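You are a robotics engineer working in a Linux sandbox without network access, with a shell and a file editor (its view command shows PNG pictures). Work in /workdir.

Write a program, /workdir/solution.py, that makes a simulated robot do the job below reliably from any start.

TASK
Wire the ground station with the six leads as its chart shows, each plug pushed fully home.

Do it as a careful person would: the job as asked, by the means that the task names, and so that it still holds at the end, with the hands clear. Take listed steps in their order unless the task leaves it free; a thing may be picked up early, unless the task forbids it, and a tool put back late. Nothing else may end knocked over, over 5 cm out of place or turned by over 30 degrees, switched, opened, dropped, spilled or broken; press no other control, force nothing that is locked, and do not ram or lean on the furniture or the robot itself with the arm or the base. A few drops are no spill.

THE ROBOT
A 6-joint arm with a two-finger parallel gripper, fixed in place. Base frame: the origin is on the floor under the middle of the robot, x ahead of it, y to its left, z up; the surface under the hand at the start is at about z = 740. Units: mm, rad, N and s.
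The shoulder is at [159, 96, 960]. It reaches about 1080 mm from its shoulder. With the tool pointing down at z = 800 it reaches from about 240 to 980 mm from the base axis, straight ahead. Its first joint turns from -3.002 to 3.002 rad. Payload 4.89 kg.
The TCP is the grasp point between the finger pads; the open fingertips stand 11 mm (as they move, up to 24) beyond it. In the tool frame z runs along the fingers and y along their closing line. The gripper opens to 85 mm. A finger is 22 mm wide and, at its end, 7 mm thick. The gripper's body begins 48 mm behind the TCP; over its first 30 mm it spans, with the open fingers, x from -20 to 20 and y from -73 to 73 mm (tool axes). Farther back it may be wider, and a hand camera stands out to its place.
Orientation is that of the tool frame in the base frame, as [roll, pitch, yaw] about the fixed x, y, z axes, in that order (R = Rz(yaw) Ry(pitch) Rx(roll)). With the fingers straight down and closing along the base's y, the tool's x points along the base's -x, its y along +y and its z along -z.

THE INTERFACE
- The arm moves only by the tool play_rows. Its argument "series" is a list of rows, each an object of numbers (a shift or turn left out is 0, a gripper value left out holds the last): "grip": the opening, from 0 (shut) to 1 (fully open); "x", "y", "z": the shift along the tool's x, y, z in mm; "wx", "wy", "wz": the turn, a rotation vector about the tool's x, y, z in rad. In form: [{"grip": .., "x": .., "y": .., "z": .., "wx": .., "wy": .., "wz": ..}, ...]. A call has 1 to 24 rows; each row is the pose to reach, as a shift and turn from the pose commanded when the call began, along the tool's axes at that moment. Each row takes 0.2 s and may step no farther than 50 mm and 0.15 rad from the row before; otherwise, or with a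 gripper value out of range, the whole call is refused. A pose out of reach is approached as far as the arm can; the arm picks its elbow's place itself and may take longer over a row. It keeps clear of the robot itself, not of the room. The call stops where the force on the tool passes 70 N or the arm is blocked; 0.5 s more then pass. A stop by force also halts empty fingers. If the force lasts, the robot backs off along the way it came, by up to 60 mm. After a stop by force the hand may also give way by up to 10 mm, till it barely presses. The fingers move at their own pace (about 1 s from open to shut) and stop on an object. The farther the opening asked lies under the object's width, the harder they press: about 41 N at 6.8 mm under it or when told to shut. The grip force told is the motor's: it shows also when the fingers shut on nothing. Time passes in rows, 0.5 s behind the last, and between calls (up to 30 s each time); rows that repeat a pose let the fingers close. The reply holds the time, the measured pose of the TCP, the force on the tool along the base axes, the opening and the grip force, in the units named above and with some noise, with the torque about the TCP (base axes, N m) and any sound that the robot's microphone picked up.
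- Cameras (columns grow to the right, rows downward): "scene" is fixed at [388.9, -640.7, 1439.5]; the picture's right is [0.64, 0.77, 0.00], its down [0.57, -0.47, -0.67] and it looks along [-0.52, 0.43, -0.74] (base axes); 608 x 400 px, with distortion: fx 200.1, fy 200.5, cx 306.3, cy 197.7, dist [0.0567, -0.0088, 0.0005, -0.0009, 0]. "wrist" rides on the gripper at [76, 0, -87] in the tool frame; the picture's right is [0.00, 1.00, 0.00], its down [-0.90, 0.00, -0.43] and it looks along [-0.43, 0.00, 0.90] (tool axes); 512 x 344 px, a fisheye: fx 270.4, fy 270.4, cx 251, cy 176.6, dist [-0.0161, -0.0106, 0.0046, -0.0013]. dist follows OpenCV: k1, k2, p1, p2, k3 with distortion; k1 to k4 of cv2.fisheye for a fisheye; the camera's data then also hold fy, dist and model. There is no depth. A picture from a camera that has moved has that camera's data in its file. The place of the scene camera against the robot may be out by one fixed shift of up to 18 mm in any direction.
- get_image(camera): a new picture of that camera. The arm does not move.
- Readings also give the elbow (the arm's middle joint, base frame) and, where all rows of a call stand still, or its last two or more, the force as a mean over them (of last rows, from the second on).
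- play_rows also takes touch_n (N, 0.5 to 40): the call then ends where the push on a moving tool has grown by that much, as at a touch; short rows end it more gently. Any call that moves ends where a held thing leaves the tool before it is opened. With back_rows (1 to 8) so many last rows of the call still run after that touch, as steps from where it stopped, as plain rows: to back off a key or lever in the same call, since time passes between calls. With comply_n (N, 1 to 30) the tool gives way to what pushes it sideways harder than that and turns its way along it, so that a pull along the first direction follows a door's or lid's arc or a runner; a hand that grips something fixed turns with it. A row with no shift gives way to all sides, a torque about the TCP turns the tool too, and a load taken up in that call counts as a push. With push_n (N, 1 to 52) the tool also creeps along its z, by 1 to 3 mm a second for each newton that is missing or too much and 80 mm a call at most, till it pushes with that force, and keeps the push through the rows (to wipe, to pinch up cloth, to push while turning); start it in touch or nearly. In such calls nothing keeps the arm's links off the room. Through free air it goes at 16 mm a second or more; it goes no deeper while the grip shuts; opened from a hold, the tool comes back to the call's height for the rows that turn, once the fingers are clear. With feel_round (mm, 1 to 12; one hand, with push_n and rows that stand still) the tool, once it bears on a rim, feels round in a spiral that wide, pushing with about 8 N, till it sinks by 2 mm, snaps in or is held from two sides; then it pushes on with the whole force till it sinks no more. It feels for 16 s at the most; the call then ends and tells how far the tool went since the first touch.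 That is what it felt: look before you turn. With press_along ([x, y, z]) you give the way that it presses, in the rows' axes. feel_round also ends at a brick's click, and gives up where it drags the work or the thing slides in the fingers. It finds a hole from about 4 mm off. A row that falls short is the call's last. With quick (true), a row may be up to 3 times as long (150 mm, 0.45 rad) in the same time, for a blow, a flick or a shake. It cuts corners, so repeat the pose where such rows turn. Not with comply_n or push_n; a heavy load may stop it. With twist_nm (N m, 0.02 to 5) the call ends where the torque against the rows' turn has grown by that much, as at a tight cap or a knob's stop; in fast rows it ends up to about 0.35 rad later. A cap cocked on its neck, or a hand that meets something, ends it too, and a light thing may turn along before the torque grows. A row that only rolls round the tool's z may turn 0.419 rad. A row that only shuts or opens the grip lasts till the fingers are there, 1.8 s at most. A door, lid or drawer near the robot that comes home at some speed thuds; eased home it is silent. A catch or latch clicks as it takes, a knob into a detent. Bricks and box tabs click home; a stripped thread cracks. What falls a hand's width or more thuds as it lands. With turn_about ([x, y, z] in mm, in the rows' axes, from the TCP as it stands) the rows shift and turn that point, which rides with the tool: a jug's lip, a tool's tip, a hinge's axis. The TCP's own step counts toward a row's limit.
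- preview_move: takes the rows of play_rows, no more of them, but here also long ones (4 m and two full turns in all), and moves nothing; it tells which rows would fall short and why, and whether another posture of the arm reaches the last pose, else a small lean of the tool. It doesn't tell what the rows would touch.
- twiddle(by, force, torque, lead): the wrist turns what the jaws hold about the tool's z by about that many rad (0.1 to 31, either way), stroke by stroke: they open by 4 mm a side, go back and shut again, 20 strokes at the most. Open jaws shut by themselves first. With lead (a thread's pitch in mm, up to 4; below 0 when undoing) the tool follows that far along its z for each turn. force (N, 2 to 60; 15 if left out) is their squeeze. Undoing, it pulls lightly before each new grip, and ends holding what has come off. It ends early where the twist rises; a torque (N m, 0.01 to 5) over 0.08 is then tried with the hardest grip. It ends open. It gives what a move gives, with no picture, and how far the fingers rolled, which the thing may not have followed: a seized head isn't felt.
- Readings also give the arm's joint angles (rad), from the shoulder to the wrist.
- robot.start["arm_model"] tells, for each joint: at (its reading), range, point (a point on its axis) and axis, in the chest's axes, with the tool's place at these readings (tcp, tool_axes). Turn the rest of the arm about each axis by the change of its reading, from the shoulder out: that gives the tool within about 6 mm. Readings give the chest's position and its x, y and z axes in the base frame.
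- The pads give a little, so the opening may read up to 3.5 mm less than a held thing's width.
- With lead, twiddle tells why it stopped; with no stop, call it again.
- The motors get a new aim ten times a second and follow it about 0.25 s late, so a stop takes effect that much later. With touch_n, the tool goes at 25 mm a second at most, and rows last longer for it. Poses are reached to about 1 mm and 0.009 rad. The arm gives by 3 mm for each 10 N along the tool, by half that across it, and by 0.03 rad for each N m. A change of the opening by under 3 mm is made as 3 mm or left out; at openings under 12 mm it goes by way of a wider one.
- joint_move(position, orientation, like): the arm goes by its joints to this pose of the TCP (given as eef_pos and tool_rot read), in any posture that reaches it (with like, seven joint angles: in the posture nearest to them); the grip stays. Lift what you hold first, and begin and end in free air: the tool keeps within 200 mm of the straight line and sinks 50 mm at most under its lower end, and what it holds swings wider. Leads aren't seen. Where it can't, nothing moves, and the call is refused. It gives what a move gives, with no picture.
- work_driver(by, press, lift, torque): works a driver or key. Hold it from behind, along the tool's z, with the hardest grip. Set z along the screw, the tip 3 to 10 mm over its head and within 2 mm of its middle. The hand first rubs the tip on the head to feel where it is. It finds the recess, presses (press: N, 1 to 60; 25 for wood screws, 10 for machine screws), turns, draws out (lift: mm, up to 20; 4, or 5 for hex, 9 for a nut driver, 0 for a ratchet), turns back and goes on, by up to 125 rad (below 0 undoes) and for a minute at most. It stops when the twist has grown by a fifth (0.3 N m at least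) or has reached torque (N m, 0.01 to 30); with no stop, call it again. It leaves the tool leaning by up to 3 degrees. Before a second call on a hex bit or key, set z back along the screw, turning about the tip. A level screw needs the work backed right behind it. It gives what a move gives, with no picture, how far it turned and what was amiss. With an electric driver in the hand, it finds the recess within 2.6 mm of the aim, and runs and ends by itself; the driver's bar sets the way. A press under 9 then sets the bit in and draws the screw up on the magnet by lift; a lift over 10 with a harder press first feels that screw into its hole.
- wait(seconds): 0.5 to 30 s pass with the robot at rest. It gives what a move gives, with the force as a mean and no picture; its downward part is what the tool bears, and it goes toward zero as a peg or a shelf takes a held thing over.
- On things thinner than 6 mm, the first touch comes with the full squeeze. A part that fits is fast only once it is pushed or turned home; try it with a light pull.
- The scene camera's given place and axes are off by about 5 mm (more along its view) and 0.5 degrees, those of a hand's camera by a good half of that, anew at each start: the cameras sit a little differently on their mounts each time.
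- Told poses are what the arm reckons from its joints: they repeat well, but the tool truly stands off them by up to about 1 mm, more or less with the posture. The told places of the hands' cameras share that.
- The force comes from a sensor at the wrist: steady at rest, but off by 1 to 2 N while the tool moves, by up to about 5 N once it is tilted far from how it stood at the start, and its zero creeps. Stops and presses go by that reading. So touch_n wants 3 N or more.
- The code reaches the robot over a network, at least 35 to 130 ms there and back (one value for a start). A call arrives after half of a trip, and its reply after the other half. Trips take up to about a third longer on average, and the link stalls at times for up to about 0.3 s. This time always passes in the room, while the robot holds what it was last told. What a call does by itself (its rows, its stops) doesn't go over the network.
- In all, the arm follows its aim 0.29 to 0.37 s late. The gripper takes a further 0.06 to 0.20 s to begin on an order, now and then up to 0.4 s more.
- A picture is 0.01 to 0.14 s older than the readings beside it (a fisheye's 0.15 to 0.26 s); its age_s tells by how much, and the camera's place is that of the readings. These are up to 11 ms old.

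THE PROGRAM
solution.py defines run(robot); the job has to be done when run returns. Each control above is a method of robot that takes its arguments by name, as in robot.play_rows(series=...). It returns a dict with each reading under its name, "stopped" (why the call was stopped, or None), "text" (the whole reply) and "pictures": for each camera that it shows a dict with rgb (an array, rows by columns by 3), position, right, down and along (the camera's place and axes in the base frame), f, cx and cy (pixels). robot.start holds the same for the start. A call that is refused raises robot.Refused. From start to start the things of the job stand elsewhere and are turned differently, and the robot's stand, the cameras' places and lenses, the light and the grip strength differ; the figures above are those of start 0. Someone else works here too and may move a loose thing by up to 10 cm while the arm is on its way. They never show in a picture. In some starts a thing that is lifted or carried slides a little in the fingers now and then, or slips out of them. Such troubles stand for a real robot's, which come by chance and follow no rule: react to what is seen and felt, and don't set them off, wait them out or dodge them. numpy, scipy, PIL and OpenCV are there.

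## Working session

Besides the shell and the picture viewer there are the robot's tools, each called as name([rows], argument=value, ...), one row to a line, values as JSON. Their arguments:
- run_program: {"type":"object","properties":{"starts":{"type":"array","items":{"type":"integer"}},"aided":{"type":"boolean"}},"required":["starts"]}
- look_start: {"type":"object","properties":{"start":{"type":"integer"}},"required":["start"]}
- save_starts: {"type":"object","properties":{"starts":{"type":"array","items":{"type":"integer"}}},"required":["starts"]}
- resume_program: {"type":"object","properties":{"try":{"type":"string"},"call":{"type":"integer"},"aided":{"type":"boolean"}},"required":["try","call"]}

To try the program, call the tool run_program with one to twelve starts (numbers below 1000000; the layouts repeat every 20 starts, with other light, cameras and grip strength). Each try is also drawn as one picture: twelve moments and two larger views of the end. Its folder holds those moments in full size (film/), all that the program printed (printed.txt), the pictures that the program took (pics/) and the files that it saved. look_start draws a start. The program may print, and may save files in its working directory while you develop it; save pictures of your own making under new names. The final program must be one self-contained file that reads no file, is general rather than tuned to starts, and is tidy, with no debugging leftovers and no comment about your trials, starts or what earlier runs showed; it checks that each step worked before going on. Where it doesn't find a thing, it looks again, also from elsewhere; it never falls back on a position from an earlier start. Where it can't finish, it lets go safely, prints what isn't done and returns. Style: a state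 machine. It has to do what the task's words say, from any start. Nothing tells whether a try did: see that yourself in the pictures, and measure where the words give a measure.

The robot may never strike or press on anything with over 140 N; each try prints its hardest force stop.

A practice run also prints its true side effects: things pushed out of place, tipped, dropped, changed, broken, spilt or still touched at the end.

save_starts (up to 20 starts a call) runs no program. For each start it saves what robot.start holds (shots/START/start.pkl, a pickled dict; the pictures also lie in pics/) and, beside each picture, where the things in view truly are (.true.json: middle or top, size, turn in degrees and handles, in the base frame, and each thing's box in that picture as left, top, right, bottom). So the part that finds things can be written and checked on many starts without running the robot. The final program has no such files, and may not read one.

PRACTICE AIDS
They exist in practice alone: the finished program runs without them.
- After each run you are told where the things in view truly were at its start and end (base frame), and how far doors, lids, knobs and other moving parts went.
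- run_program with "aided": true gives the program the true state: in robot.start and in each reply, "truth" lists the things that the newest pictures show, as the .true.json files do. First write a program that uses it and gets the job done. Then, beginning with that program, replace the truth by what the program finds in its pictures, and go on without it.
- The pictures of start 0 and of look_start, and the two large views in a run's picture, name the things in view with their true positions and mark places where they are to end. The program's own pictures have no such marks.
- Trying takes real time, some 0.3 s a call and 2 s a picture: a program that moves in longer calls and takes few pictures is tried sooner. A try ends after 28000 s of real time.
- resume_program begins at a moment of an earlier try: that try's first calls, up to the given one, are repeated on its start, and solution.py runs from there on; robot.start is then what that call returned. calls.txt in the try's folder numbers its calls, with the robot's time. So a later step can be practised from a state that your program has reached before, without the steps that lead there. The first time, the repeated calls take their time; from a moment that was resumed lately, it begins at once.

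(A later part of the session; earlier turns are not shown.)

run_program(starts=[74,75,80,84,85,86,90,91])

```text
start 74: the program ran to its end; ended at 1278 s after 908 calls; force stops 0; side effects: none; picture: runs/031_start74/film.png
truly, at the start (base frame, mm): power lead middle [444.0, -124.0, 743.0]; power plug middle [551.0, -169.0, 746.0], turned 56.0 degrees; power plug middle [526.0, -206.0, 746.0], turned 56.0 degrees; power lead middle [274.0, -334.0, 745.0]; power plug middle [341.0, -421.0, 746.0], turned 21.0 degrees; power plug middle [306.0, -450.0, 746.0], turned 26.0 degrees; power lead middle [180.0, -413.0, 743.0]; power plug middle [268.0, -489.0, 746.0], turned 38.0 degrees; power plug middle [233.0, -516.0, 746.0], turned 38.0 degrees; video lead middle [290.0, -300.0, 743.0]; video plug middle [407.0, -319.0, 746.0], turned 69.0 degrees; video plug middle [392.0, -360.0, 746.0], turned 70.0 degrees; video lead middle [117.0, -480.0, 743.0]; video plug middle [171.0, -585.0, 746.0], turned 16.0 degrees; video plug middle [129.0, -598.0, 746.0], turned 16.0 degrees; data lead middle [389.0, -190.0, 742.0]
truly, at the end (base frame, mm): power lead middle [483.0, -424.0, 868.0]; power plug middle [571.0, -324.0, 797.0], turned 45.0 degrees; power plug middle [385.0, -511.0, 797.0], turned -135.0 degrees; power lead middle [442.0, -551.0, 816.0]; power plug middle [427.0, -468.0, 797.0], turned 46.0 degrees; power plug middle [361.0, -535.0, 797.0], turned -135.0 degrees; power lead middle [342.0, -648.0, 849.0]; power plug middle [337.0, -559.0, 797.0], turned -44.0 degrees; power plug middle [256.0, -639.0, 797.0], turned -135.0 degrees; video lead middle [364.0, -551.0, 835.0]; video plug middle [451.0, -444.0, 795.0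], turned -137.0 degrees; video plug middle [286.0, -610.0, 794.0], turned 45.0 degrees; video lead middle [562.0, -375.0, 843.0]; video plug middle [475.0, -420.0, 795.0], turned -135.0 degrees; video plug middle [546.0, -349.0, 795.0], turned -134.0 degrees; data lead middle [575.0, -379.0, 818.0]
All six leads are plugged in.

start 75: the program ran to its end; ended at 1309 s after 986 calls; force stops 0; side effects: none; picture: runs/031_start75/film.png
truly, at the start (base frame, mm): power lead middle [450.0, -179.0, 742.0]; power plug middle [538.0, -255.0, 746.0], turned 38.0 degrees; power plug middle [503.0, -282.0, 746.0], turned 38.0 degrees; power lead middle [253.0, -401.0, 742.0]; power plug middle [360.0, -448.0, 746.0], turned 55.0 degrees; power plug middle [334.0, -484.0, 746.0], turned 55.0 degrees; power lead middle [255.0, -505.0, 743.0]; power plug middle [352.0, -569.0, 746.0], turned 46.0 degrees; power plug middle [322.0, -600.0, 746.0], turned 46.0 degrees; video lead middle [364.0, -403.0, 743.0]; video plug middle [474.0, -447.0, 746.0], turned 57.0 degrees; video plug middle [450.0, -484.0, 746.0], turned 57.0 degrees; video lead middle [161.0, -522.0, 743.0]; video plug middle [228.0, -620.0, 746.0], turned 24.0 degrees; video plug middle [188.0, -638.0, 746.0], turned 24.0 degrees; data lead middle [434.0, -297.0, 742.0]
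truly, at the end (base frame, mm): power lead middle [517.0, -529.0, 869.0]; power plug middle [607.0, -430.0, 797.0], turned 45.0 degrees; power plug middle [419.0, -618.0, 798.0], turned -136.0 degrees; power lead middle [431.0, -609.0, 800.0]; power plug middle [396.0, -641.0, 797.0], turned 45.0 degrees; power plug middle [463.0, -574.0, 797.0], turned 133.0 degrees; power lead middle [378.0, -743.0, 847.0]; power plug middle [372.0, -665.0, 797.0], turned -44.0 degrees; power plug middle [291.0, -745.0, 797.0], turned -45.0 degrees; video lead middle [585.0, -523.0, 811.0]; video plug middle [581.0, -455.0, 795.0], turned -45.0 degrees; video plug middle [510.0, -526.0, 795.0], turned -135.0 degrees; video lead middle [440.0, -672.0, 853.0]; video plug middle [321.0, -716.0, 795.0], turned -136.0 degrees; video plug middle [486.0, -550.0, 795.0], turned -135.0 degrees; data lead middle [611.0, -487.0, 823.0]
All six leads are plugged in.

start 80: the program ran to its end; ended at 1581 s after 1137 calls; force stops 0; side effects: none; picture: runs/031_start80/film.png
truly, at the start (base frame, mm): power lead middle [472.0, -188.0, 743.0]; power plug middle [583.0, -222.0, 746.0], turned 62.0 degrees; power plug middle [562.0, -261.0, 746.0], turned 62.0 degrees; power lead middle [273.0, -443.0, 743.0]; power plug middle [382.0, -473.0, 746.0], turned 70.0 degrees; power plug middle [367.0, -515.0, 746.0], turned 70.0 degrees; power lead middle [175.0, -444.0, 743.0]; power plug middle [284.0, -483.0, 746.0], turned 59.0 degrees; power plug middle [262.0, -521.0, 746.0], turned 59.0 degrees; video lead middle [349.0, -299.0, 743.0]; video plug middle [433.0, -381.0, 746.0], turned 35.0 degrees; video plug middle [397.0, -407.0, 746.0], turned 35.0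 degrees; video lead middle [101.0, -528.0, 743.0]; video plug middle [207.0, -581.0, 746.0], turned 53.0 degrees; video plug middle [180.0, -616.0, 746.0], turned 53.0 degrees; data lead middle [424.0, -258.0, 742.0]
truly, at the end (base frame, mm): power lead middle [481.0, -579.0, 813.0]; power plug middle [463.0, -504.0, 797.0], turned 45.0 degrees; power plug middle [396.0, -570.0, 797.0], turned -135.0 degrees; power lead middle [517.0, -440.0, 821.0]; power plug middle [607.0, -359.0, 797.0], turned -44.0 degrees; power plug middle [419.0, -545.0, 797.0], turned -44.0 degrees; power lead middle [382.0, -673.0, 851.0]; power plug middle [372.0, -594.0, 797.0], turned -45.0 degrees; power plug middle [292.0, -675.0, 797.0], turned -135.0 degrees; video lead middle [592.0, -417.0, 817.0]; video plug middle [581.0, -385.0, 794.0], turned 45.0 degrees; video plug middle [510.0, -456.0, 794.0], turned -134.0 degrees; video lead middle [401.0, -584.0, 834.0]; video plug middle [486.0, -479.0, 795.0], turned 46.0 degrees; data lead middle [582.0, -332.0, 795.0]; data plug middle [536.0, -430.0, 797.0], turned 45.0 degrees
All six leads are plugged in.

start 84: the program ran to its end; ended at 362 s after 319 calls; force stops 0; side effects: gs data0 a on the floor; gs data0 b on the floor; picture: runs/031_start84/film.png
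truly, at the start (base frame, mm): power lead middle [477.0, -188.0, 743.0]; power plug middle [582.0, -237.0, 746.0], turned 54.0 degrees; power plug middle [556.0, -273.0, 746.0], turned 54.0 degrees; power lead middle [265.0, -341.0, 743.0]; power plug middle [360.0, -407.0, 746.0], turned 45.0 degrees; power plug middle [329.0, -438.0, 746.0], turned 45.0 degrees; power lead middle [257.0, -412.0, 743.0]; power plug middle [332.0, -504.0, 746.0], turned 14.0 degrees; power plug middle [289.0, -515.0, 746.0], turned 14.0 degrees; video lead middle [315.0, -394.0, 744.0]; video plug middle [415.0, -455.0, 746.0], turned 46.0 degrees; video plug middle [384.0, -486.0, 746.0], turned 46.0 degrees; video lead middle [131.0, -464.0, 743.0]; video plug middle [190.0, -567.0, 746.0], turned 19.0 degrees; video plug middle [148.0, -581.0, 746.0], turned 19.0 degrees; data lead middle [377.0, -327.0, 742.0]
truly, at the end (base frame, mm): power lead middle [477.0, -188.0, 743.0]; power plug middle [582.0, -237.0, 746.0], turned 54.0 degrees; power plug middle [556.0, -273.0, 746.0], turned 54.0 degrees; power lead middle [265.0, -341.0, 743.0]; power plug middle [360.0, -407.0, 746.0], turned 45.0 degrees; power plug middle [329.0, -438.0, 746.0], turned 45.0 degrees; power lead middle [257.0, -412.0, 743.0]; power plug middle [332.0, -504.0, 746.0], turned 14.0 degrees; power plug middle [289.0, -515.0, 746.0], turned 14.0 degrees; video lead middle [315.0, -394.0, 744.0]; video plug middle [415.0, -455.0, 746.0], turned 46.0 degrees; video plug middle [384.0, -486.0, 746.0], turned 46.0 degrees; video lead middle [131.0, -464.0, 743.0]; video plug middle [190.0, -567.0, 746.0], turned 19.0 degrees; video plug middle [148.0, -581.0, 746.0], turned 19.0 degrees
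Not plugged in: MODEM USB, RECEIVER 9V, RECEIVER OUT, RECORDER USB, RECORDER IN, RECORDER OUT, RECORDER 5V, POWER 9V, POWER 5V, POWER 12V, MONITOR IN, MONITOR 12V

start 85: the program ran to its end; ended at 1080 s after 824 calls; force stops 0; side effects: none; picture: runs/031_start85/film.png
truly, at the start (base frame, mm): power lead middle [692.0, -103.0, 738.0]; power plug middle [733.0, -211.0, 746.0], turned 10.0 degrees; power plug middle [689.0, -219.0, 746.0], turned 10.0 degrees; power lead middle [461.0, -381.0, 743.0]; power plug middle [554.0, -451.0, 746.0], turned 42.0 degrees; power plug middle [521.0, -480.0, 746.0], turned 42.0 degrees; power lead middle [383.0, -395.0, 743.0]; power plug middle [459.0, -483.0, 746.0], turned 30.0 degrees; power plug middle [420.0, -504.0, 746.0], turned 30.0 degrees; video lead middle [517.0, -260.0, 744.0]; video plug middle [598.0, -350.0, 746.0], turned 33.0 degrees; video plug middle [557.0, -369.0, 746.0], turned 31.0 degrees; video lead middle [227.0, -514.0, 743.0]; video plug middle [329.0, -574.0, 746.0], turned 49.0 degrees; video plug middle [300.0, -607.0, 746.0], turned 49.0 degrees; data lead middle [558.0, -265.0, 744.0]
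truly, at the end (base frame, mm): power lead middle [651.0, -447.0, 869.0]; power plug middle [747.0, -359.0, 797.0], turned 45.0 degrees; power plug middle [561.0, -546.0, 797.0], turned -134.0 degrees; power lead middle [586.0, -595.0, 810.0]; power plug middle [537.0, -570.0, 797.0], turned 45.0 degrees; power plug middle [604.0, -503.0, 797.0], turned 135.0 degrees; power lead middle [523.0, -658.0, 834.0]; power plug middle [513.0, -593.0, 797.0], turned -45.0 degrees; power plug middle [433.0, -675.0, 797.0], turned -135.0 degrees; video lead middle [548.0, -580.0, 823.0]; video plug middle [628.0, -479.0, 795.0], turned -136.0 degrees; video lead middle [730.0, -476.0, 823.0]; video plug middle [652.0, -455.0, 794.0], turned -135.0 degrees; video plug middle [722.0, -384.0, 795.0], turned -135.0 degrees; data lead middle [759.0, -381.0, 820.0]; data plug middle [799.0, -308.0, 797.0], turned -135.0 degrees
All six leads are plugged in.

start 86: the program ran to its end; ended at 1302 s after 958 calls; force stops 0; side effects: none; picture: runs/031_start86/film.png
truly, at the start (base frame, mm): power lead middle [630.0, -160.0, 743.0]; power plug middle [730.0, -218.0, 746.0], turned 49.0 degrees; power plug middle [702.0, -251.0, 746.0], turned 49.0 degrees; power lead middle [412.0, -429.0, 743.0]; power plug middle [527.0, -446.0, 746.0], turned 71.0 degrees; power plug middle [513.0, -488.0, 746.0], turned 70.0 degrees; power lead middle [388.0, -448.0, 745.0]; power plug middle [474.0, -525.0, 746.0], turned 40.0 degrees; power plug middle [439.0, -552.0, 746.0], turned 38.0 degrees; video lead middle [505.0, -278.0, 744.0]; video plug middle [597.0, -353.0, 746.0], turned 41.0 degrees; video plug middle [562.0, -380.0, 746.0], turned 39.0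 degrees; video lead middle [274.0, -476.0, 743.0]; video plug middle [364.0, -553.0, 746.0], turned 39.0 degrees; video plug middle [330.0, -580.0, 746.0], turned 39.0 degrees; data lead middle [519.0, -216.0, 743.0]
truly, at the end (base frame, mm): power lead middle [557.0, -533.0, 796.0]; power plug middle [538.0, -569.0, 799.0], turned -45.0 degrees; power plug middle [603.0, -503.0, 797.0], turned 46.0 degrees; power lead middle [635.0, -460.0, 820.0]; power plug middle [748.0, -359.0, 797.0], turned -135.0 degrees; power plug middle [561.0, -546.0, 797.0], turned 45.0 degrees; power lead middle [503.0, -616.0, 812.0]; power plug middle [513.0, -594.0, 797.0], turned -44.0 degrees; power plug middle [433.0, -675.0, 797.0], turned -7.0 degrees; video lead middle [739.0, -412.0, 825.0]; video plug middle [652.0, -456.0, 794.0], turned -135.0 degrees; video plug middle [722.0, -385.0, 795.0], turned -135.0 degrees; video lead middle [582.0, -605.0, 837.0]; video plug middle [628.0, -479.0, 795.0], turned -135.0 degrees; data lead middle [753.0, -416.0, 822.0]; data plug middle [799.0, -309.0, 797.0], turned -135.0 degrees
All six leads are plugged in.

start 90: the program ran to its end; ended at 1236 s after 939 calls; force stops 0; side effects: none; picture: runs/031_start90/film.png
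truly, at the start (base frame, mm): power lead middle [641.0, -134.0, 743.0]; power plug middle [719.0, -220.0, 746.0], turned 31.0 degrees; power plug middle [682.0, -243.0, 746.0], turned 31.0 degrees; power lead middle [350.0, -352.0, 744.0]; power plug middle [457.0, -398.0, 746.0], turned 57.0 degrees; power plug middle [432.0, -434.0, 746.0], turned 53.0 degrees; power lead middle [319.0, -359.0, 743.0]; power plug middle [387.0, -452.0, 746.0], turned 25.0 degrees; power plug middle [346.0, -473.0, 746.0], turned 24.0 degrees; video lead middle [471.0, -267.0, 743.0]; video plug middle [552.0, -353.0, 746.0], turned 32.0 degrees; video plug middle [514.0, -377.0, 746.0], turned 32.0 degrees; video lead middle [239.0, -536.0, 743.0]; video plug middle [330.0, -611.0, 746.0], turned 40.0 degrees; video plug middle [296.0, -639.0, 746.0], turned 40.0 degrees; data lead middle [525.0, -150.0, 742.0]
truly, at the end (base frame, mm): power lead middle [638.0, -439.0, 871.0]; power plug middle [713.0, -324.0, 797.0], turned 45.0 degrees; power plug middle [526.0, -511.0, 797.0], turned -135.0 degrees; power lead middle [574.0, -554.0, 815.0]; power plug middle [569.0, -468.0, 797.0], turned -46.0 degrees; power plug middle [502.0, -535.0, 797.0], turned -135.0 degrees; power lead middle [405.0, -637.0, 814.0]; power plug middle [398.0, -640.0, 797.0], turned -135.0 degrees; power plug middle [478.0, -559.0, 797.0], turned -46.0 degrees; video lead middle [705.0, -375.0, 824.0]; video plug middle [617.0, -420.0, 794.0], turned -135.0 degrees; video plug middle [687.0, -349.0, 795.0], turned -135.0 degrees; video lead middle [527.0, -571.0, 860.0]; video plug middle [592.0, -444.0, 795.0], turned -135.0 degrees; data lead middle [719.0, -349.0, 815.0]; data plug middle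 [764.0, -273.0, 797.0], turned -135.0 degrees
All six leads are plugged in.

start 91: the program ran to its end; ended at 1183 s after 854 calls; force stops 0; side effects: none; picture: runs/031_start91/film.png
truly, at the start (base frame, mm): power lead middle [623.0, -151.0, 743.0]; power plug middle [730.0, -197.0, 746.0], turned 59.0 degrees; power plug middle [704.0, -232.0, 746.0], turned 54.0 degrees; power lead middle [362.0, -367.0, 743.0]; power plug middle [471.0, -405.0, 746.0], turned 63.0 degrees; power plug middle [454.0, -434.0, 746.0], turned 62.0 degrees; power lead middle [349.0, -341.0, 745.0]; power plug middle [391.0, -448.0, 746.0], turned 6.0 degrees; power plug middle [349.0, -458.0, 746.0], turned 13.0 degrees; video lead middle [445.0, -336.0, 744.0]; video plug middle [565.0, -348.0, 746.0], turned 76.0 degrees; video plug middle [549.0, -386.0, 746.0], turned 73.0 degrees; video lead middle [184.0, -489.0, 743.0]; video plug middle [301.0, -499.0, 746.0], turned 74.0 degrees; video plug middle [289.0, -542.0, 746.0], turned 74.0 degrees; data lead middle [550.0, -192.0, 742.0]
truly, at the end (base frame, mm): power lead middle [628.0, -422.0, 844.0]; power plug middle [713.0, -324.0, 797.0], turned 44.0 degrees; power plug middle [526.0, -511.0, 797.0], turned -135.0 degrees; power lead middle [580.0, -549.0, 812.0]; power plug middle [569.0, -468.0, 797.0], turned 45.0 degrees; power plug middle [502.0, -535.0, 797.0], turned -135.0 degrees; power lead middle [503.0, -608.0, 841.0]; power plug middle [397.0, -639.0, 797.0], turned -135.0 degrees; power plug middle [479.0, -559.0, 797.0], turned -134.0 degrees; video lead middle [653.0, -387.0, 806.0]; video plug middle [687.0, -349.0, 795.0], turned -45.0 degrees; video plug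 middle [617.0, -420.0, 795.0], turned -135.0 degrees; video lead middle [544.0, -563.0, 846.0]; video plug middle [592.0, -444.0, 795.0], turned -44.0 degrees; video plug middle [427.0, -610.0, 795.0], turned -135.0 degrees; data lead middle [714.0, -378.0, 820.0]
All six leads are plugged in.
```

```bash
cd /workdir; ls; ls runs | tail -20; cat dev/build.sh; cat dev/sum.sh; cat dev/short.sh; dev/sum.sh runs/031_*; wc -l src/*
```

```text
__pycache__
dev
old
pics
runs
shots
solution.py
src
start0
view
029_start59
029_start60
029_start61
029_start62
029_start63
029_start64
030_start54
030_start58
030_start67
030_start68
030_start72
030_start73
031_start74
031_start75
031_start80
031_start84
031_start85
031_start86
031_start90
031_start91
#!/bin/bash
# build.sh [final | checkpoint path]
cd /workdir
if [ "$1" = final ]; then cat src/p*.py | grep -v '# DEV$' > /tmp/s.py; python3 dev/tidy.py /tmp/s.py > solution.py
else (cat src/p*.py; echo; echo "RESUME = '${1:+/workdir/$1}'"; echo "DEV_DOUBTS = ${DOUBTS:-4}"; cat dev/devtail.py $EXTRA) > solution.py; fi
python3 -m py_compile solution.py && wc -l solution.py
#!/bin/bash
for d in "$@"; do echo "== ${d##*start}:" $(dev/short.sh $d 100 | grep -v -- 'RIM' | sed -E 's/-> ([A-Z]+ [A-Z0-9]+) .*spot.*/RESTAGE \1/; s/.*BLOCKED.*dropped.*/-> /' | grep -v -- '-> ' | tr '\n' ';') "rims" $(grep -c RIM $d/log.txt); done
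#!/bin/bash
# short.sh run : only the notable lines
grep -E -- '->|RIM|MISS|SHORT|MOVED|NO |BLOCKED|ABORT|PULL|LOST|SLID|REP|RETAKE|DROP|CROWD|PUT|SWEEP|heard pop' $1/log.txt | sed -E 's/ spot None//; s/ held [pvd]\([^)]*t(-?[0-9]+) [^)]*\)/ t\1/; s/(lean -?[0-9]\.?[0-9]?)[0-9]*/\1/; s/ \[\[.*//' | cut -c1-${2:-150}
== 74: 173 DROP at [-126. -139. 116.];958 CROWDED [v(-108.7 -250.5 7.3 h49 t-10 r-13 m0.72), v(-128.0 -245.6 8.6 h79 t-3 r20 m0.71)];983 RESTAGE MONITOR IN;1143 RESTAGE RECORDER OUT; rims 0
== 75: 159 DROP at [-113. -115. 66.];290 DROP at [-175. -429. 560.];357 DROP at [-173. -509. 560.];409 DROP at [-145. -486. 341.];998 NO SNAP 3.4;1011 SWEEP;1034 NO SNAP 2.8;1047 SWEEP; rims 6
== 80: 95 DROP at [-169. -101. 560.];163 DROP at [-124. -49. 162.];236 DROP at [-54. 20. 103.];295 MISS 9;322 RESTAGE MODEM USB;467 NO PLAN RECORDER USB [] [d(13.1 -22.8 53.7 h-71 t4 r-19 m0.64)];491 NO PLAN RECORDER USB [] [];512 RESTAGE RECORDER USB;530 MOVED 19 d(12.1 -21.6 55.3 h-80 t-5 r-89 m0.55);547 RETAKE MODEM USB;577 heard pop [ 1. 20. 92.];901 DROP at [-102. -374. 141.]; rims 1
== 84: 93 DROP at [-169. -135. 560.];119 NO PLAN MODEM USB [] [];142 NO PLAN MODEM USB [] [];165 NO PLAN MODEM USB [] [];188 NO PLAN MODEM USB [] [];210 NO PLAN MODEM USB [] [];231 RESTAGE MODEM USB;247 MOVED 9 d(36.5 -63.9 15.2 h-55 t57 r-32 m0.40);265 NO PLAN MODEM USB [] [];294 NO PLAN MODEM USB [] [];318 NO PLAN MODEM USB [] [];341 NO PLAN MODEM USB [] [];362 NO PLAN MODEM USB [] [];362 ABORT; rims 0
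== 85: 409 DROP at [-121. -370. 156.];985 DROP at [-126. -322. 116.]; rims 1
== 86: 251 DROP at [-173. -450. 560.];493 SHORT 2.3;495 heard pop [ -22. -371. 83.];506 SWEEP;520 SHORT 3.1;522 heard pop [ -22. -371. 82.];525 PUT DOWN;1034 RESTAGE MONITOR IN;1213 DROP at [-110. -398. 94.]; rims 0
== 90: 165 DROP at [ -84. -166. 105.];316 DROP at [-171. -461. 560.];372 DROP at [-176. -507. 561.];421 DROP at [-125. -484. 289.]; rims 6
== 91: 92 DROP at [-146. -60. 395.];394 DROP at [-141. -408. 84.];449 DROP at [-103. -410. 110.]; rims 0
  155 src/p0_head.py
  240 src/p1_arm.py
   89 src/p2_station.py
  300 src/p3_plugs.py
  313 src/p4_plan.py
  478 src/p5_job.py
 1575 total
```

```bash
cd /workdir; cat src/p0_head.py src/p1_arm.py
```

```text
"""Wire the ground station with its six leads.

The hand camera finds the station and is calibrated on its sockets. From then on all poses are
in the station frame: the origin is on the table under the modem's socket, x points to the back
of the station, y to its left and z up. Lengths are in mm, angles in rad, forces in N.
"""
import functools
import itertools
import math
import pickle  # DEV
from dataclasses import dataclass, replace

import cv2
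import numpy as np
from scipy import ndimage
from scipy.optimize import least_squares
from scipy.spatial.transform import Rotation

X, Y, UP = np.eye(3)
RED, YELLOW, BLUE = "power", "video", "data"

# The station as it is built: each socket's place along the row and the lead it takes.
SOCKETS = {
    "MODEM USB": (0, BLUE),
    "RECEIVER 9V": (-72, RED),
    "RECEIVER OUT": (-108, YELLOW),
    "RECORDER USB": (-172, BLUE),
    "RECORDER IN": (-208, YELLOW),
    "RECORDER OUT": (-242, YELLOW),
    "RECORDER 5V": (-276, RED),
    "POWER 9V": (-336, RED),
    "POWER 5V": (-370, RED),
    "POWER 12V": (-404, RED),
    "MONITOR IN": (-476, YELLOW),
    "MONITOR 12V": (-518, RED),
}
# The chart, in working order: the data lead needs the most room, and the long links arch over others.
CHART = [
    ("MODEM USB", "RECORDER USB"),
    ("MONITOR 12V", "POWER 12V"),
    ("POWER 5V", "RECORDER 5V"),
    ("RECORDER IN", "RECEIVER OUT"),
    ("POWER 9V", "RECEIVER 9V"),
    ("MONITOR IN", "RECORDER OUT"),
]
UNITS = [  # from y, to y, colour
    (-25, 25, (175, 160, 140)),
    (-131, -49, (50, 75, 130)),
    (-299, -149, (105, 95, 95)),
    (-425, -315, (85, 130, 85)),
    (-557, -441, (70, 62, 60)),
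]
PAINT = {RED: (200, 60, 50), YELLOW: (220, 180, 60), BLUE: (55, 85, 160)}
WOOD = (190, 145, 95)
TABLE_Z = 740.0  # in the base frame, roughly
SOCKET_Z = 43.0
UNIT_FRONT, UNIT_BACK = -25.0, 39.0

# A plug, from its shoulder: the pin ahead of it, the body and the strain relief behind it.
BODY, RELIEF, CORD = 26.0, 11.0, 3.5
WIDTH = {RED: 12.0, YELLOW: 12.0, BLUE: 16.0}
THICKNESS = {RED: 12.0, YELLOW: 12.0, BLUE: 8.0}
PIN = {RED: 9.0, YELLOW: 14.0, BLUE: 9.0}
CORD_LENGTH = 368.0  # between the two strain reliefs

FULL_OPENING = 85.0
FINGER_END, FINGER_HALF = 24.2, 11.0
CAMERA_AT = np.array([76.0, 0.0, -87.0])
CAMERA_AIM = np.array([-0.33, 0.0, 0.944])  # the middle of the view above the fingers
HALF_TURN = np.diag([-1.0, -1.0, 1.0])


# ---------------------------------------------------------------- geometry

def norm(v):
    return float(np.linalg.norm(v))


def unit(v):
    return np.asarray(v, float) / norm(v)


def turn(vector):
    """The matrix of a rotation vector."""
    return cv2.Rodrigues(np.asarray(vector, float))[0]


def turn_vector(matrix):
    return Rotation.from_matrix(matrix).as_rotvec()


def swing(a, b):
    """The least rotation vector that takes direction a to direction b."""
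    axis = np.cross(a, b)
    return axis * math.atan2(norm(axis), a @ b) / max(norm(axis), 1e-9)


def wrap(angle):
    return (angle + math.pi) % math.tau - math.pi


def toward(heading):
    return np.array([math.cos(heading), math.sin(heading), 0.0])


def heading_of(v):
    return math.atan2(v[1], v[0])


def tool_frame(heading, tilt):
    """Fingers down and tilted toward the heading, with the camera on the side behind them."""
    y = np.cross(UP, toward(heading))
    z = toward(heading) * math.sin(tilt) - UP * math.cos(tilt)
    return np.column_stack([np.cross(y, z), y, z])


def grid(origin, a, b, along_a, along_b):
    return origin + np.asarray(along_a)[:, None, None] * a + np.asarray(along_b)[None, :, None] * b


def socket_at(name):
    return np.array([0.0, SOCKETS[name][0], SOCKET_Z])


def other_end(name):
    return next(other for link in CHART if name in link for other in link if other != name)


def way_along(name):
    """1 if the socket's lead goes to the right from there, else -1."""
    return 1 if SOCKETS[other_end(name)][0] < SOCKETS[name][0] else -1


def seat_of(name):
    """The middle of a plug that is home in the socket."""
    return socket_at(name) + UP * BODY / 2


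def shifted(pose, shift):
    return pose[0] + shift, pose[1]


def look_pose(target, rot, distance):
    """The tool's place from which, turned by rot, the camera sees the target at that distance."""
    return target - rot @ (CAMERA_AIM * distance + CAMERA_AT), rot


def hand_sections(opening):
    """Cross-sections (z, half x, inner y, outer y) of one finger and its links, tip first."""
    half = opening / 2
    end = FINGER_END - 13 * (opening / FULL_OPENING) ** 2
    return [(end, 11, half, half + 7), (end - 37, 11, half, half + 15),
            (end - 45, 18, half - 4, half + 24), (-48, 20, 0, 60 + half * 0.3), (-78, 20, 0, 62)]


# ---------------------------------------------------------------- camera

class View:
    """A picture, with its lens and the camera's pose in the working frame."""

    def __init__(self, picture, frame, mount=np.zeros(6), hand=None):
        origin, axes = frame
        rot = np.column_stack([picture["right"], picture["down"], picture["along"]])
        self.rgb = picture["rgb"]
        self.pos = (picture["position"] + rot @ mount[:3] - origin) @ axes
        self.rot = axes.T @ rot @ turn(mount[3:] / 100)
        self.focal = np.array([picture["f"], picture["fy"]])
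        self.centre = np.array([picture["cx"], picture["cy"]])
        self.fisheye = picture["model"] == "fisheye"
        self.dist = np.r_[picture["dist"][:4 if self.fisheye else 2][::-1], 1.0]
        self.hand = hand
        self.colours = None

    def project(self, points):
        q = (points - self.pos) @ self.rot
        r = np.hypot(q[..., 0], q[..., 1]) + 1e-9
        angle = np.arctan2(r, q[..., 2]) if self.fisheye else r / np.maximum(q[..., 2], 1)
        scale = angle * np.polyval(self.dist, np.minimum(angle, 1.8) ** 2) / r
        return q[..., :2] * scale[..., None] * self.focal + self.centre

    def ray(self, pixels):
        """The directions in which the hand camera sees these pixels."""
        m = (pixels - self.centre) / self.focal
        angle = bent = np.hypot(m[..., 0], m[..., 1]) + 1e-9
        for _ in range(5):
            angle = bent / np.polyval(self.dist, angle ** 2)
        side = m * (np.sin(angle) / bent)[..., None]
        return np.concatenate([side, np.cos(angle)[..., None]], -1) @ self.rot.T

    def at_height(self, pixels, z):
        ray = self.ray(pixels)
        return self.pos + ray * ((z - self.pos[2]) / ray[..., 2])[..., None]

    def sample(self, image, points):
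        """The image's values where a 2-d array of points is seen; zero outside the picture."""
        return cv2.remap(image, self.project(points).astype(np.float32), None, cv2.INTER_LINEAR)


# ---------------------------------------------------------------- arm

class Kinematics:
    """The arm's joints, from the model that the robot gives, in the working frame."""

    def __init__(self, start, frame):
        model = start["arm_model"]
        chest = frame[1].T @ np.array(start["chest axes"]).T
        offset = (start["chest position"] - frame[0]) @ frame[1]
        self.joints = [i for i, axis in enumerate(model["axis"]) if np.any(axis)]
        self.zero = np.array(model["at"])[self.joints]
        self.limits = np.array(model["range"])[self.joints]
        self.points = np.array(model["point"])[self.joints] @ chest.T + offset
        self.axes = np.array([unit(model["axis"][i]) for i in self.joints]) @ chest.T
        self.tcp = chest @ model["tcp"] + offset
        self.tool = chest @ np.array(model["tool_axes"]).T

    def forward(self, q):
        """The tool's position and axes, and each joint's point and axis."""
        rot, shift, points, axes = np.eye(3), np.zeros(3), [], []
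        for point, axis, angle in zip(self.points, self.axes, q - self.zero):
            points.append(rot @ point + shift)
            axes.append(rot @ axis)
            rot = rot @ turn(axis * angle)
            shift = points[-1] - rot @ point
        return rot @ self.tcp + shift, rot @ self.tool, np.array(points), np.array(axes)

    def follow(self, q, pos, rot):
        """The joint angles near q that reach the pose, whatever their limits, or None."""
        for _ in range(40):
            p, r, points, axes = self.forward(q)
            error = np.r_[(pos - p) / 300, cv2.Rodrigues(rot @ r.T)[0].ravel()]
            if np.abs(error).max() < 2e-3:
                return q
            jacobian = np.vstack([np.cross(axes, p - points).T / 300, axes.T])
            step = jacobian.T @ np.linalg.solve(jacobian @ jacobian.T + 1e-3 * np.eye(6), error)
            q = q + step * min(1, 0.4 / np.abs(step).max())
        return None

    def bearing(self, pos):
        return heading_of(pos - self.points[0])

    def solve(self, pos, rot):
        """The joint angles that reach the pose in the arm's usual posture, or None."""
        q = self.zero.copy()
        q[0] += wrap(self.bearing(pos) - self.bearing(self.tcp))
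        r = self.forward(q)[1]
        q = self.follow(q, pos, turn(swing(r[:, 2], rot[:, 2])) @ r)
        if q is not None:
            roll = self.forward(q)[1].T @ rot
            q[5] = wrap(q[5] + math.atan2(roll[1, 0], roll[0, 0]))
        return q

    def allows(self, q, margin=0.03):
        return (q is not None and np.all(q > self.limits[:, 0] + margin)
                and np.all(q < self.limits[:, 1] - margin))

    def raised(self, pose, pos):
        """The tool at pos with its fingers down, and its last joint about as it is at the pose."""
        q = self.solve(*pose)
        rot = turn(swing(pose[1][:, 2], -UP)) @ pose[1]
        q = q if q is None else self.follow(q, pos, rot)
        return pos, rot if q is None else self.forward(np.r_[q[:5], np.clip(q[5], -2.9, 2.9)])[1]

    def through(self, corners, step=40):
        """Poses on straight lines through the corners, turning as the joints would, or None."""
        angles = [self.solve(*corner) for corner in corners]
        if angles[0] is None or not all(self.allows(q, 0.01) for q in angles[1:]):
            return None
        poses = [corners[0]]
        for (a, q0), (b, q1) in itertools.pairwise(zip(corners, angles)):
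            n = max(1, math.ceil(norm(b[0] - a[0]) / step), math.ceil(norm(q1[3:] - q0[3:]) / 0.12))
            for f in np.arange(1, n + 1) / n:
                rot = self.forward(q0 + (q1 - q0) * f)[1] if f < 1 else b[1]
                poses += between(poses[-1], (a[0] + (b[0] - a[0]) * f, rot), step + 1, 0.148)
        return poses[1:]


class Blocked(Exception):
    """A move through free air did not arrive."""


def between(a, b, step, angle=0.13):
    """Evenly spaced poses on the straight way from pose a (left out) to pose b."""
    spin = turn_vector(b[1] @ a[1].T)
    n = max(1, math.ceil(norm(b[0] - a[0]) / step), math.ceil(norm(spin) / angle))
    return [(a[0] + (b[0] - a[0]) * k / n, turn(spin * k / n) @ a[1]) for k in range(1, n + 1)]


class Arm:
    """Moves the tool through poses (position, axes) of the working frame."""

    def __init__(self, robot):
        self.robot = robot
        self.reply = robot.start
        self.mount = np.zeros(6)
        self.pops = 0
        self.use_frame(np.zeros(3), np.eye(3))

    def use_frame(self, origin, axes):
        self.frame = (origin, axes)
        self.kin = Kinematics(self.robot.start, self.frame)
        self.read(self.reply)
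        self.aim = self.pose

    def read(self, reply):
        origin, axes = self.frame
        self.reply = reply
        self.pose = ((reply["eef_pos"] - origin) @ axes,
                     axes.T @ Rotation.from_euler("xyz", reply["tool_rot"]).as_matrix())
        self.force = np.array(reply.get("mean force") or reply["contact_force"]) @ axes
        self.opening = reply["gripper_width"]
        self.q = np.array(reply["joint angles"])[self.kin.joints]

    def rows(self, poses, opening=None):
        pos, rot = self.aim
        rows, last = [], np.zeros(3)
        for p, r in poses:
            spin = turn_vector(rot.T @ r)
            last = min(spin, spin * (1 - math.tau / max(norm(spin), 1e-9)), key=lambda s: norm(s - last))
            values = np.r_[(p - pos) @ rot, last].tolist()
            rows.append(dict(zip(("x", "y", "z", "wx", "wy", "wz"), values)))
            if opening is not None:
                rows[-1]["grip"] = float(opening / FULL_OPENING)
        return rows

    def play(self, poses, opening=None, **options):
        """One call of the robot. Returns why it was stopped, or None."""
        self.read(self.robot.play_rows(series=self.rows(poses, opening), **options))
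        self.aim = self.pose if self.reply["stopped"] else poses[-1]
        self.pops += self.heard("pop")
        if self.reply.get("heard"):  # DEV
            print("%.0f      heard" % self.reply["time"], self.reply["heard"], self.pose[0].round(), file=open("log.txt", "a"))  # DEV
        return self.reply["stopped"]

    def heard(self, sound):
        return sound in str(self.reply.get("heard"))

    def ease(self, shift, step=5):
        """Take the load off the tool and shift it, whether or not it gets all the way."""
        goal = shifted(self.pose, shift)
        self.play(between(self.aim, goal, step)[-20:] + [goal])

    def move(self, poses, opening=None, rest=2, **options):
        """Follow the poses through free air and come to rest at the last."""
        poses = poses + [poses[-1]] * rest
        for i in range(0, len(poses), 20):
            stopped = self.play(poses[i:i + 20], opening, **options)
            missed = (norm(self.aim[0] - self.pose[0]) > 8
                      or norm(turn_vector(self.aim[1].T @ self.pose[1])) > 0.06)
            if stopped or missed:
                self.aim = self.pose
                raise Blocked(stopped or "the arm fell short")
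        self.aim = self.pose

    def reaches(self, poses):
        """Whether the robot can follow these poses with room to spare from itself and its joints' stops."""
        def tighter(pose):  # high up, the upper arm leans back toward the robot's body
            inward = -toward(self.kin.bearing(pose[0]))
            return shifted(pose, (inward * 20 + UP * 10) * ((pose[0] + self.frame[0])[2] > TABLE_Z + 480))
        keep = np.unique(np.linspace(0, len(poses) - 1, 24).round().astype(int))
        try:
            reply = self.robot.preview_move(series=self.rows([tighter(poses[i]) for i in keep]))
        except self.robot.Refused:
            return False
        if not reply["text"].startswith("every row is in reach"):  # DEV
            print("     preview", self.aim[0].round(), "->", poses[-1][0].round(), self.q.round(2), poses[keep[int(reply["text"].split("(row ")[1].split(":")[0]) - 1]][0].round(), reply["text"][:400].split("(row")[1], file=open("preview.txt", "a"))  # DEV
        return reply["text"].startswith("every row is in reach")

    def overhead(self, goal):
        """Corners from here to the goal by way of the travelling height."""
        ends = [self.kin.raised(pose, np.r_[pose[0][:2], TRAVEL_Z]) for pose in (self.aim, goal)
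                if pose[0][2] < TRAVEL_Z - 30]
        return ends + [goal]

    def go(self, corners, opening=None, step=45, **options):
        """Travel through the corners if the arm can; tells whether it did."""
        way = self.kin.through([self.aim] + corners, step)
        if way is None or not self.reaches(way):
            return False
        self.move(way, opening, **options)
        return True

    def picture(self):
        reply = self.robot.get_image(camera="wrist")
        self.truth = reply.get("truth")  # DEV
        if reply.get("heard"):  # DEV
            print("      heard in picture", reply["heard"], file=open("log.txt", "a"))  # DEV
        return reply["pictures"]["wrist"]

    def view(self):
        picture = self.picture()
        view = View(picture, self.frame, self.mount, (self.pose, self.opening))
        view.truth, view.frame = self.truth, self.frame  # DEV
        return view
```

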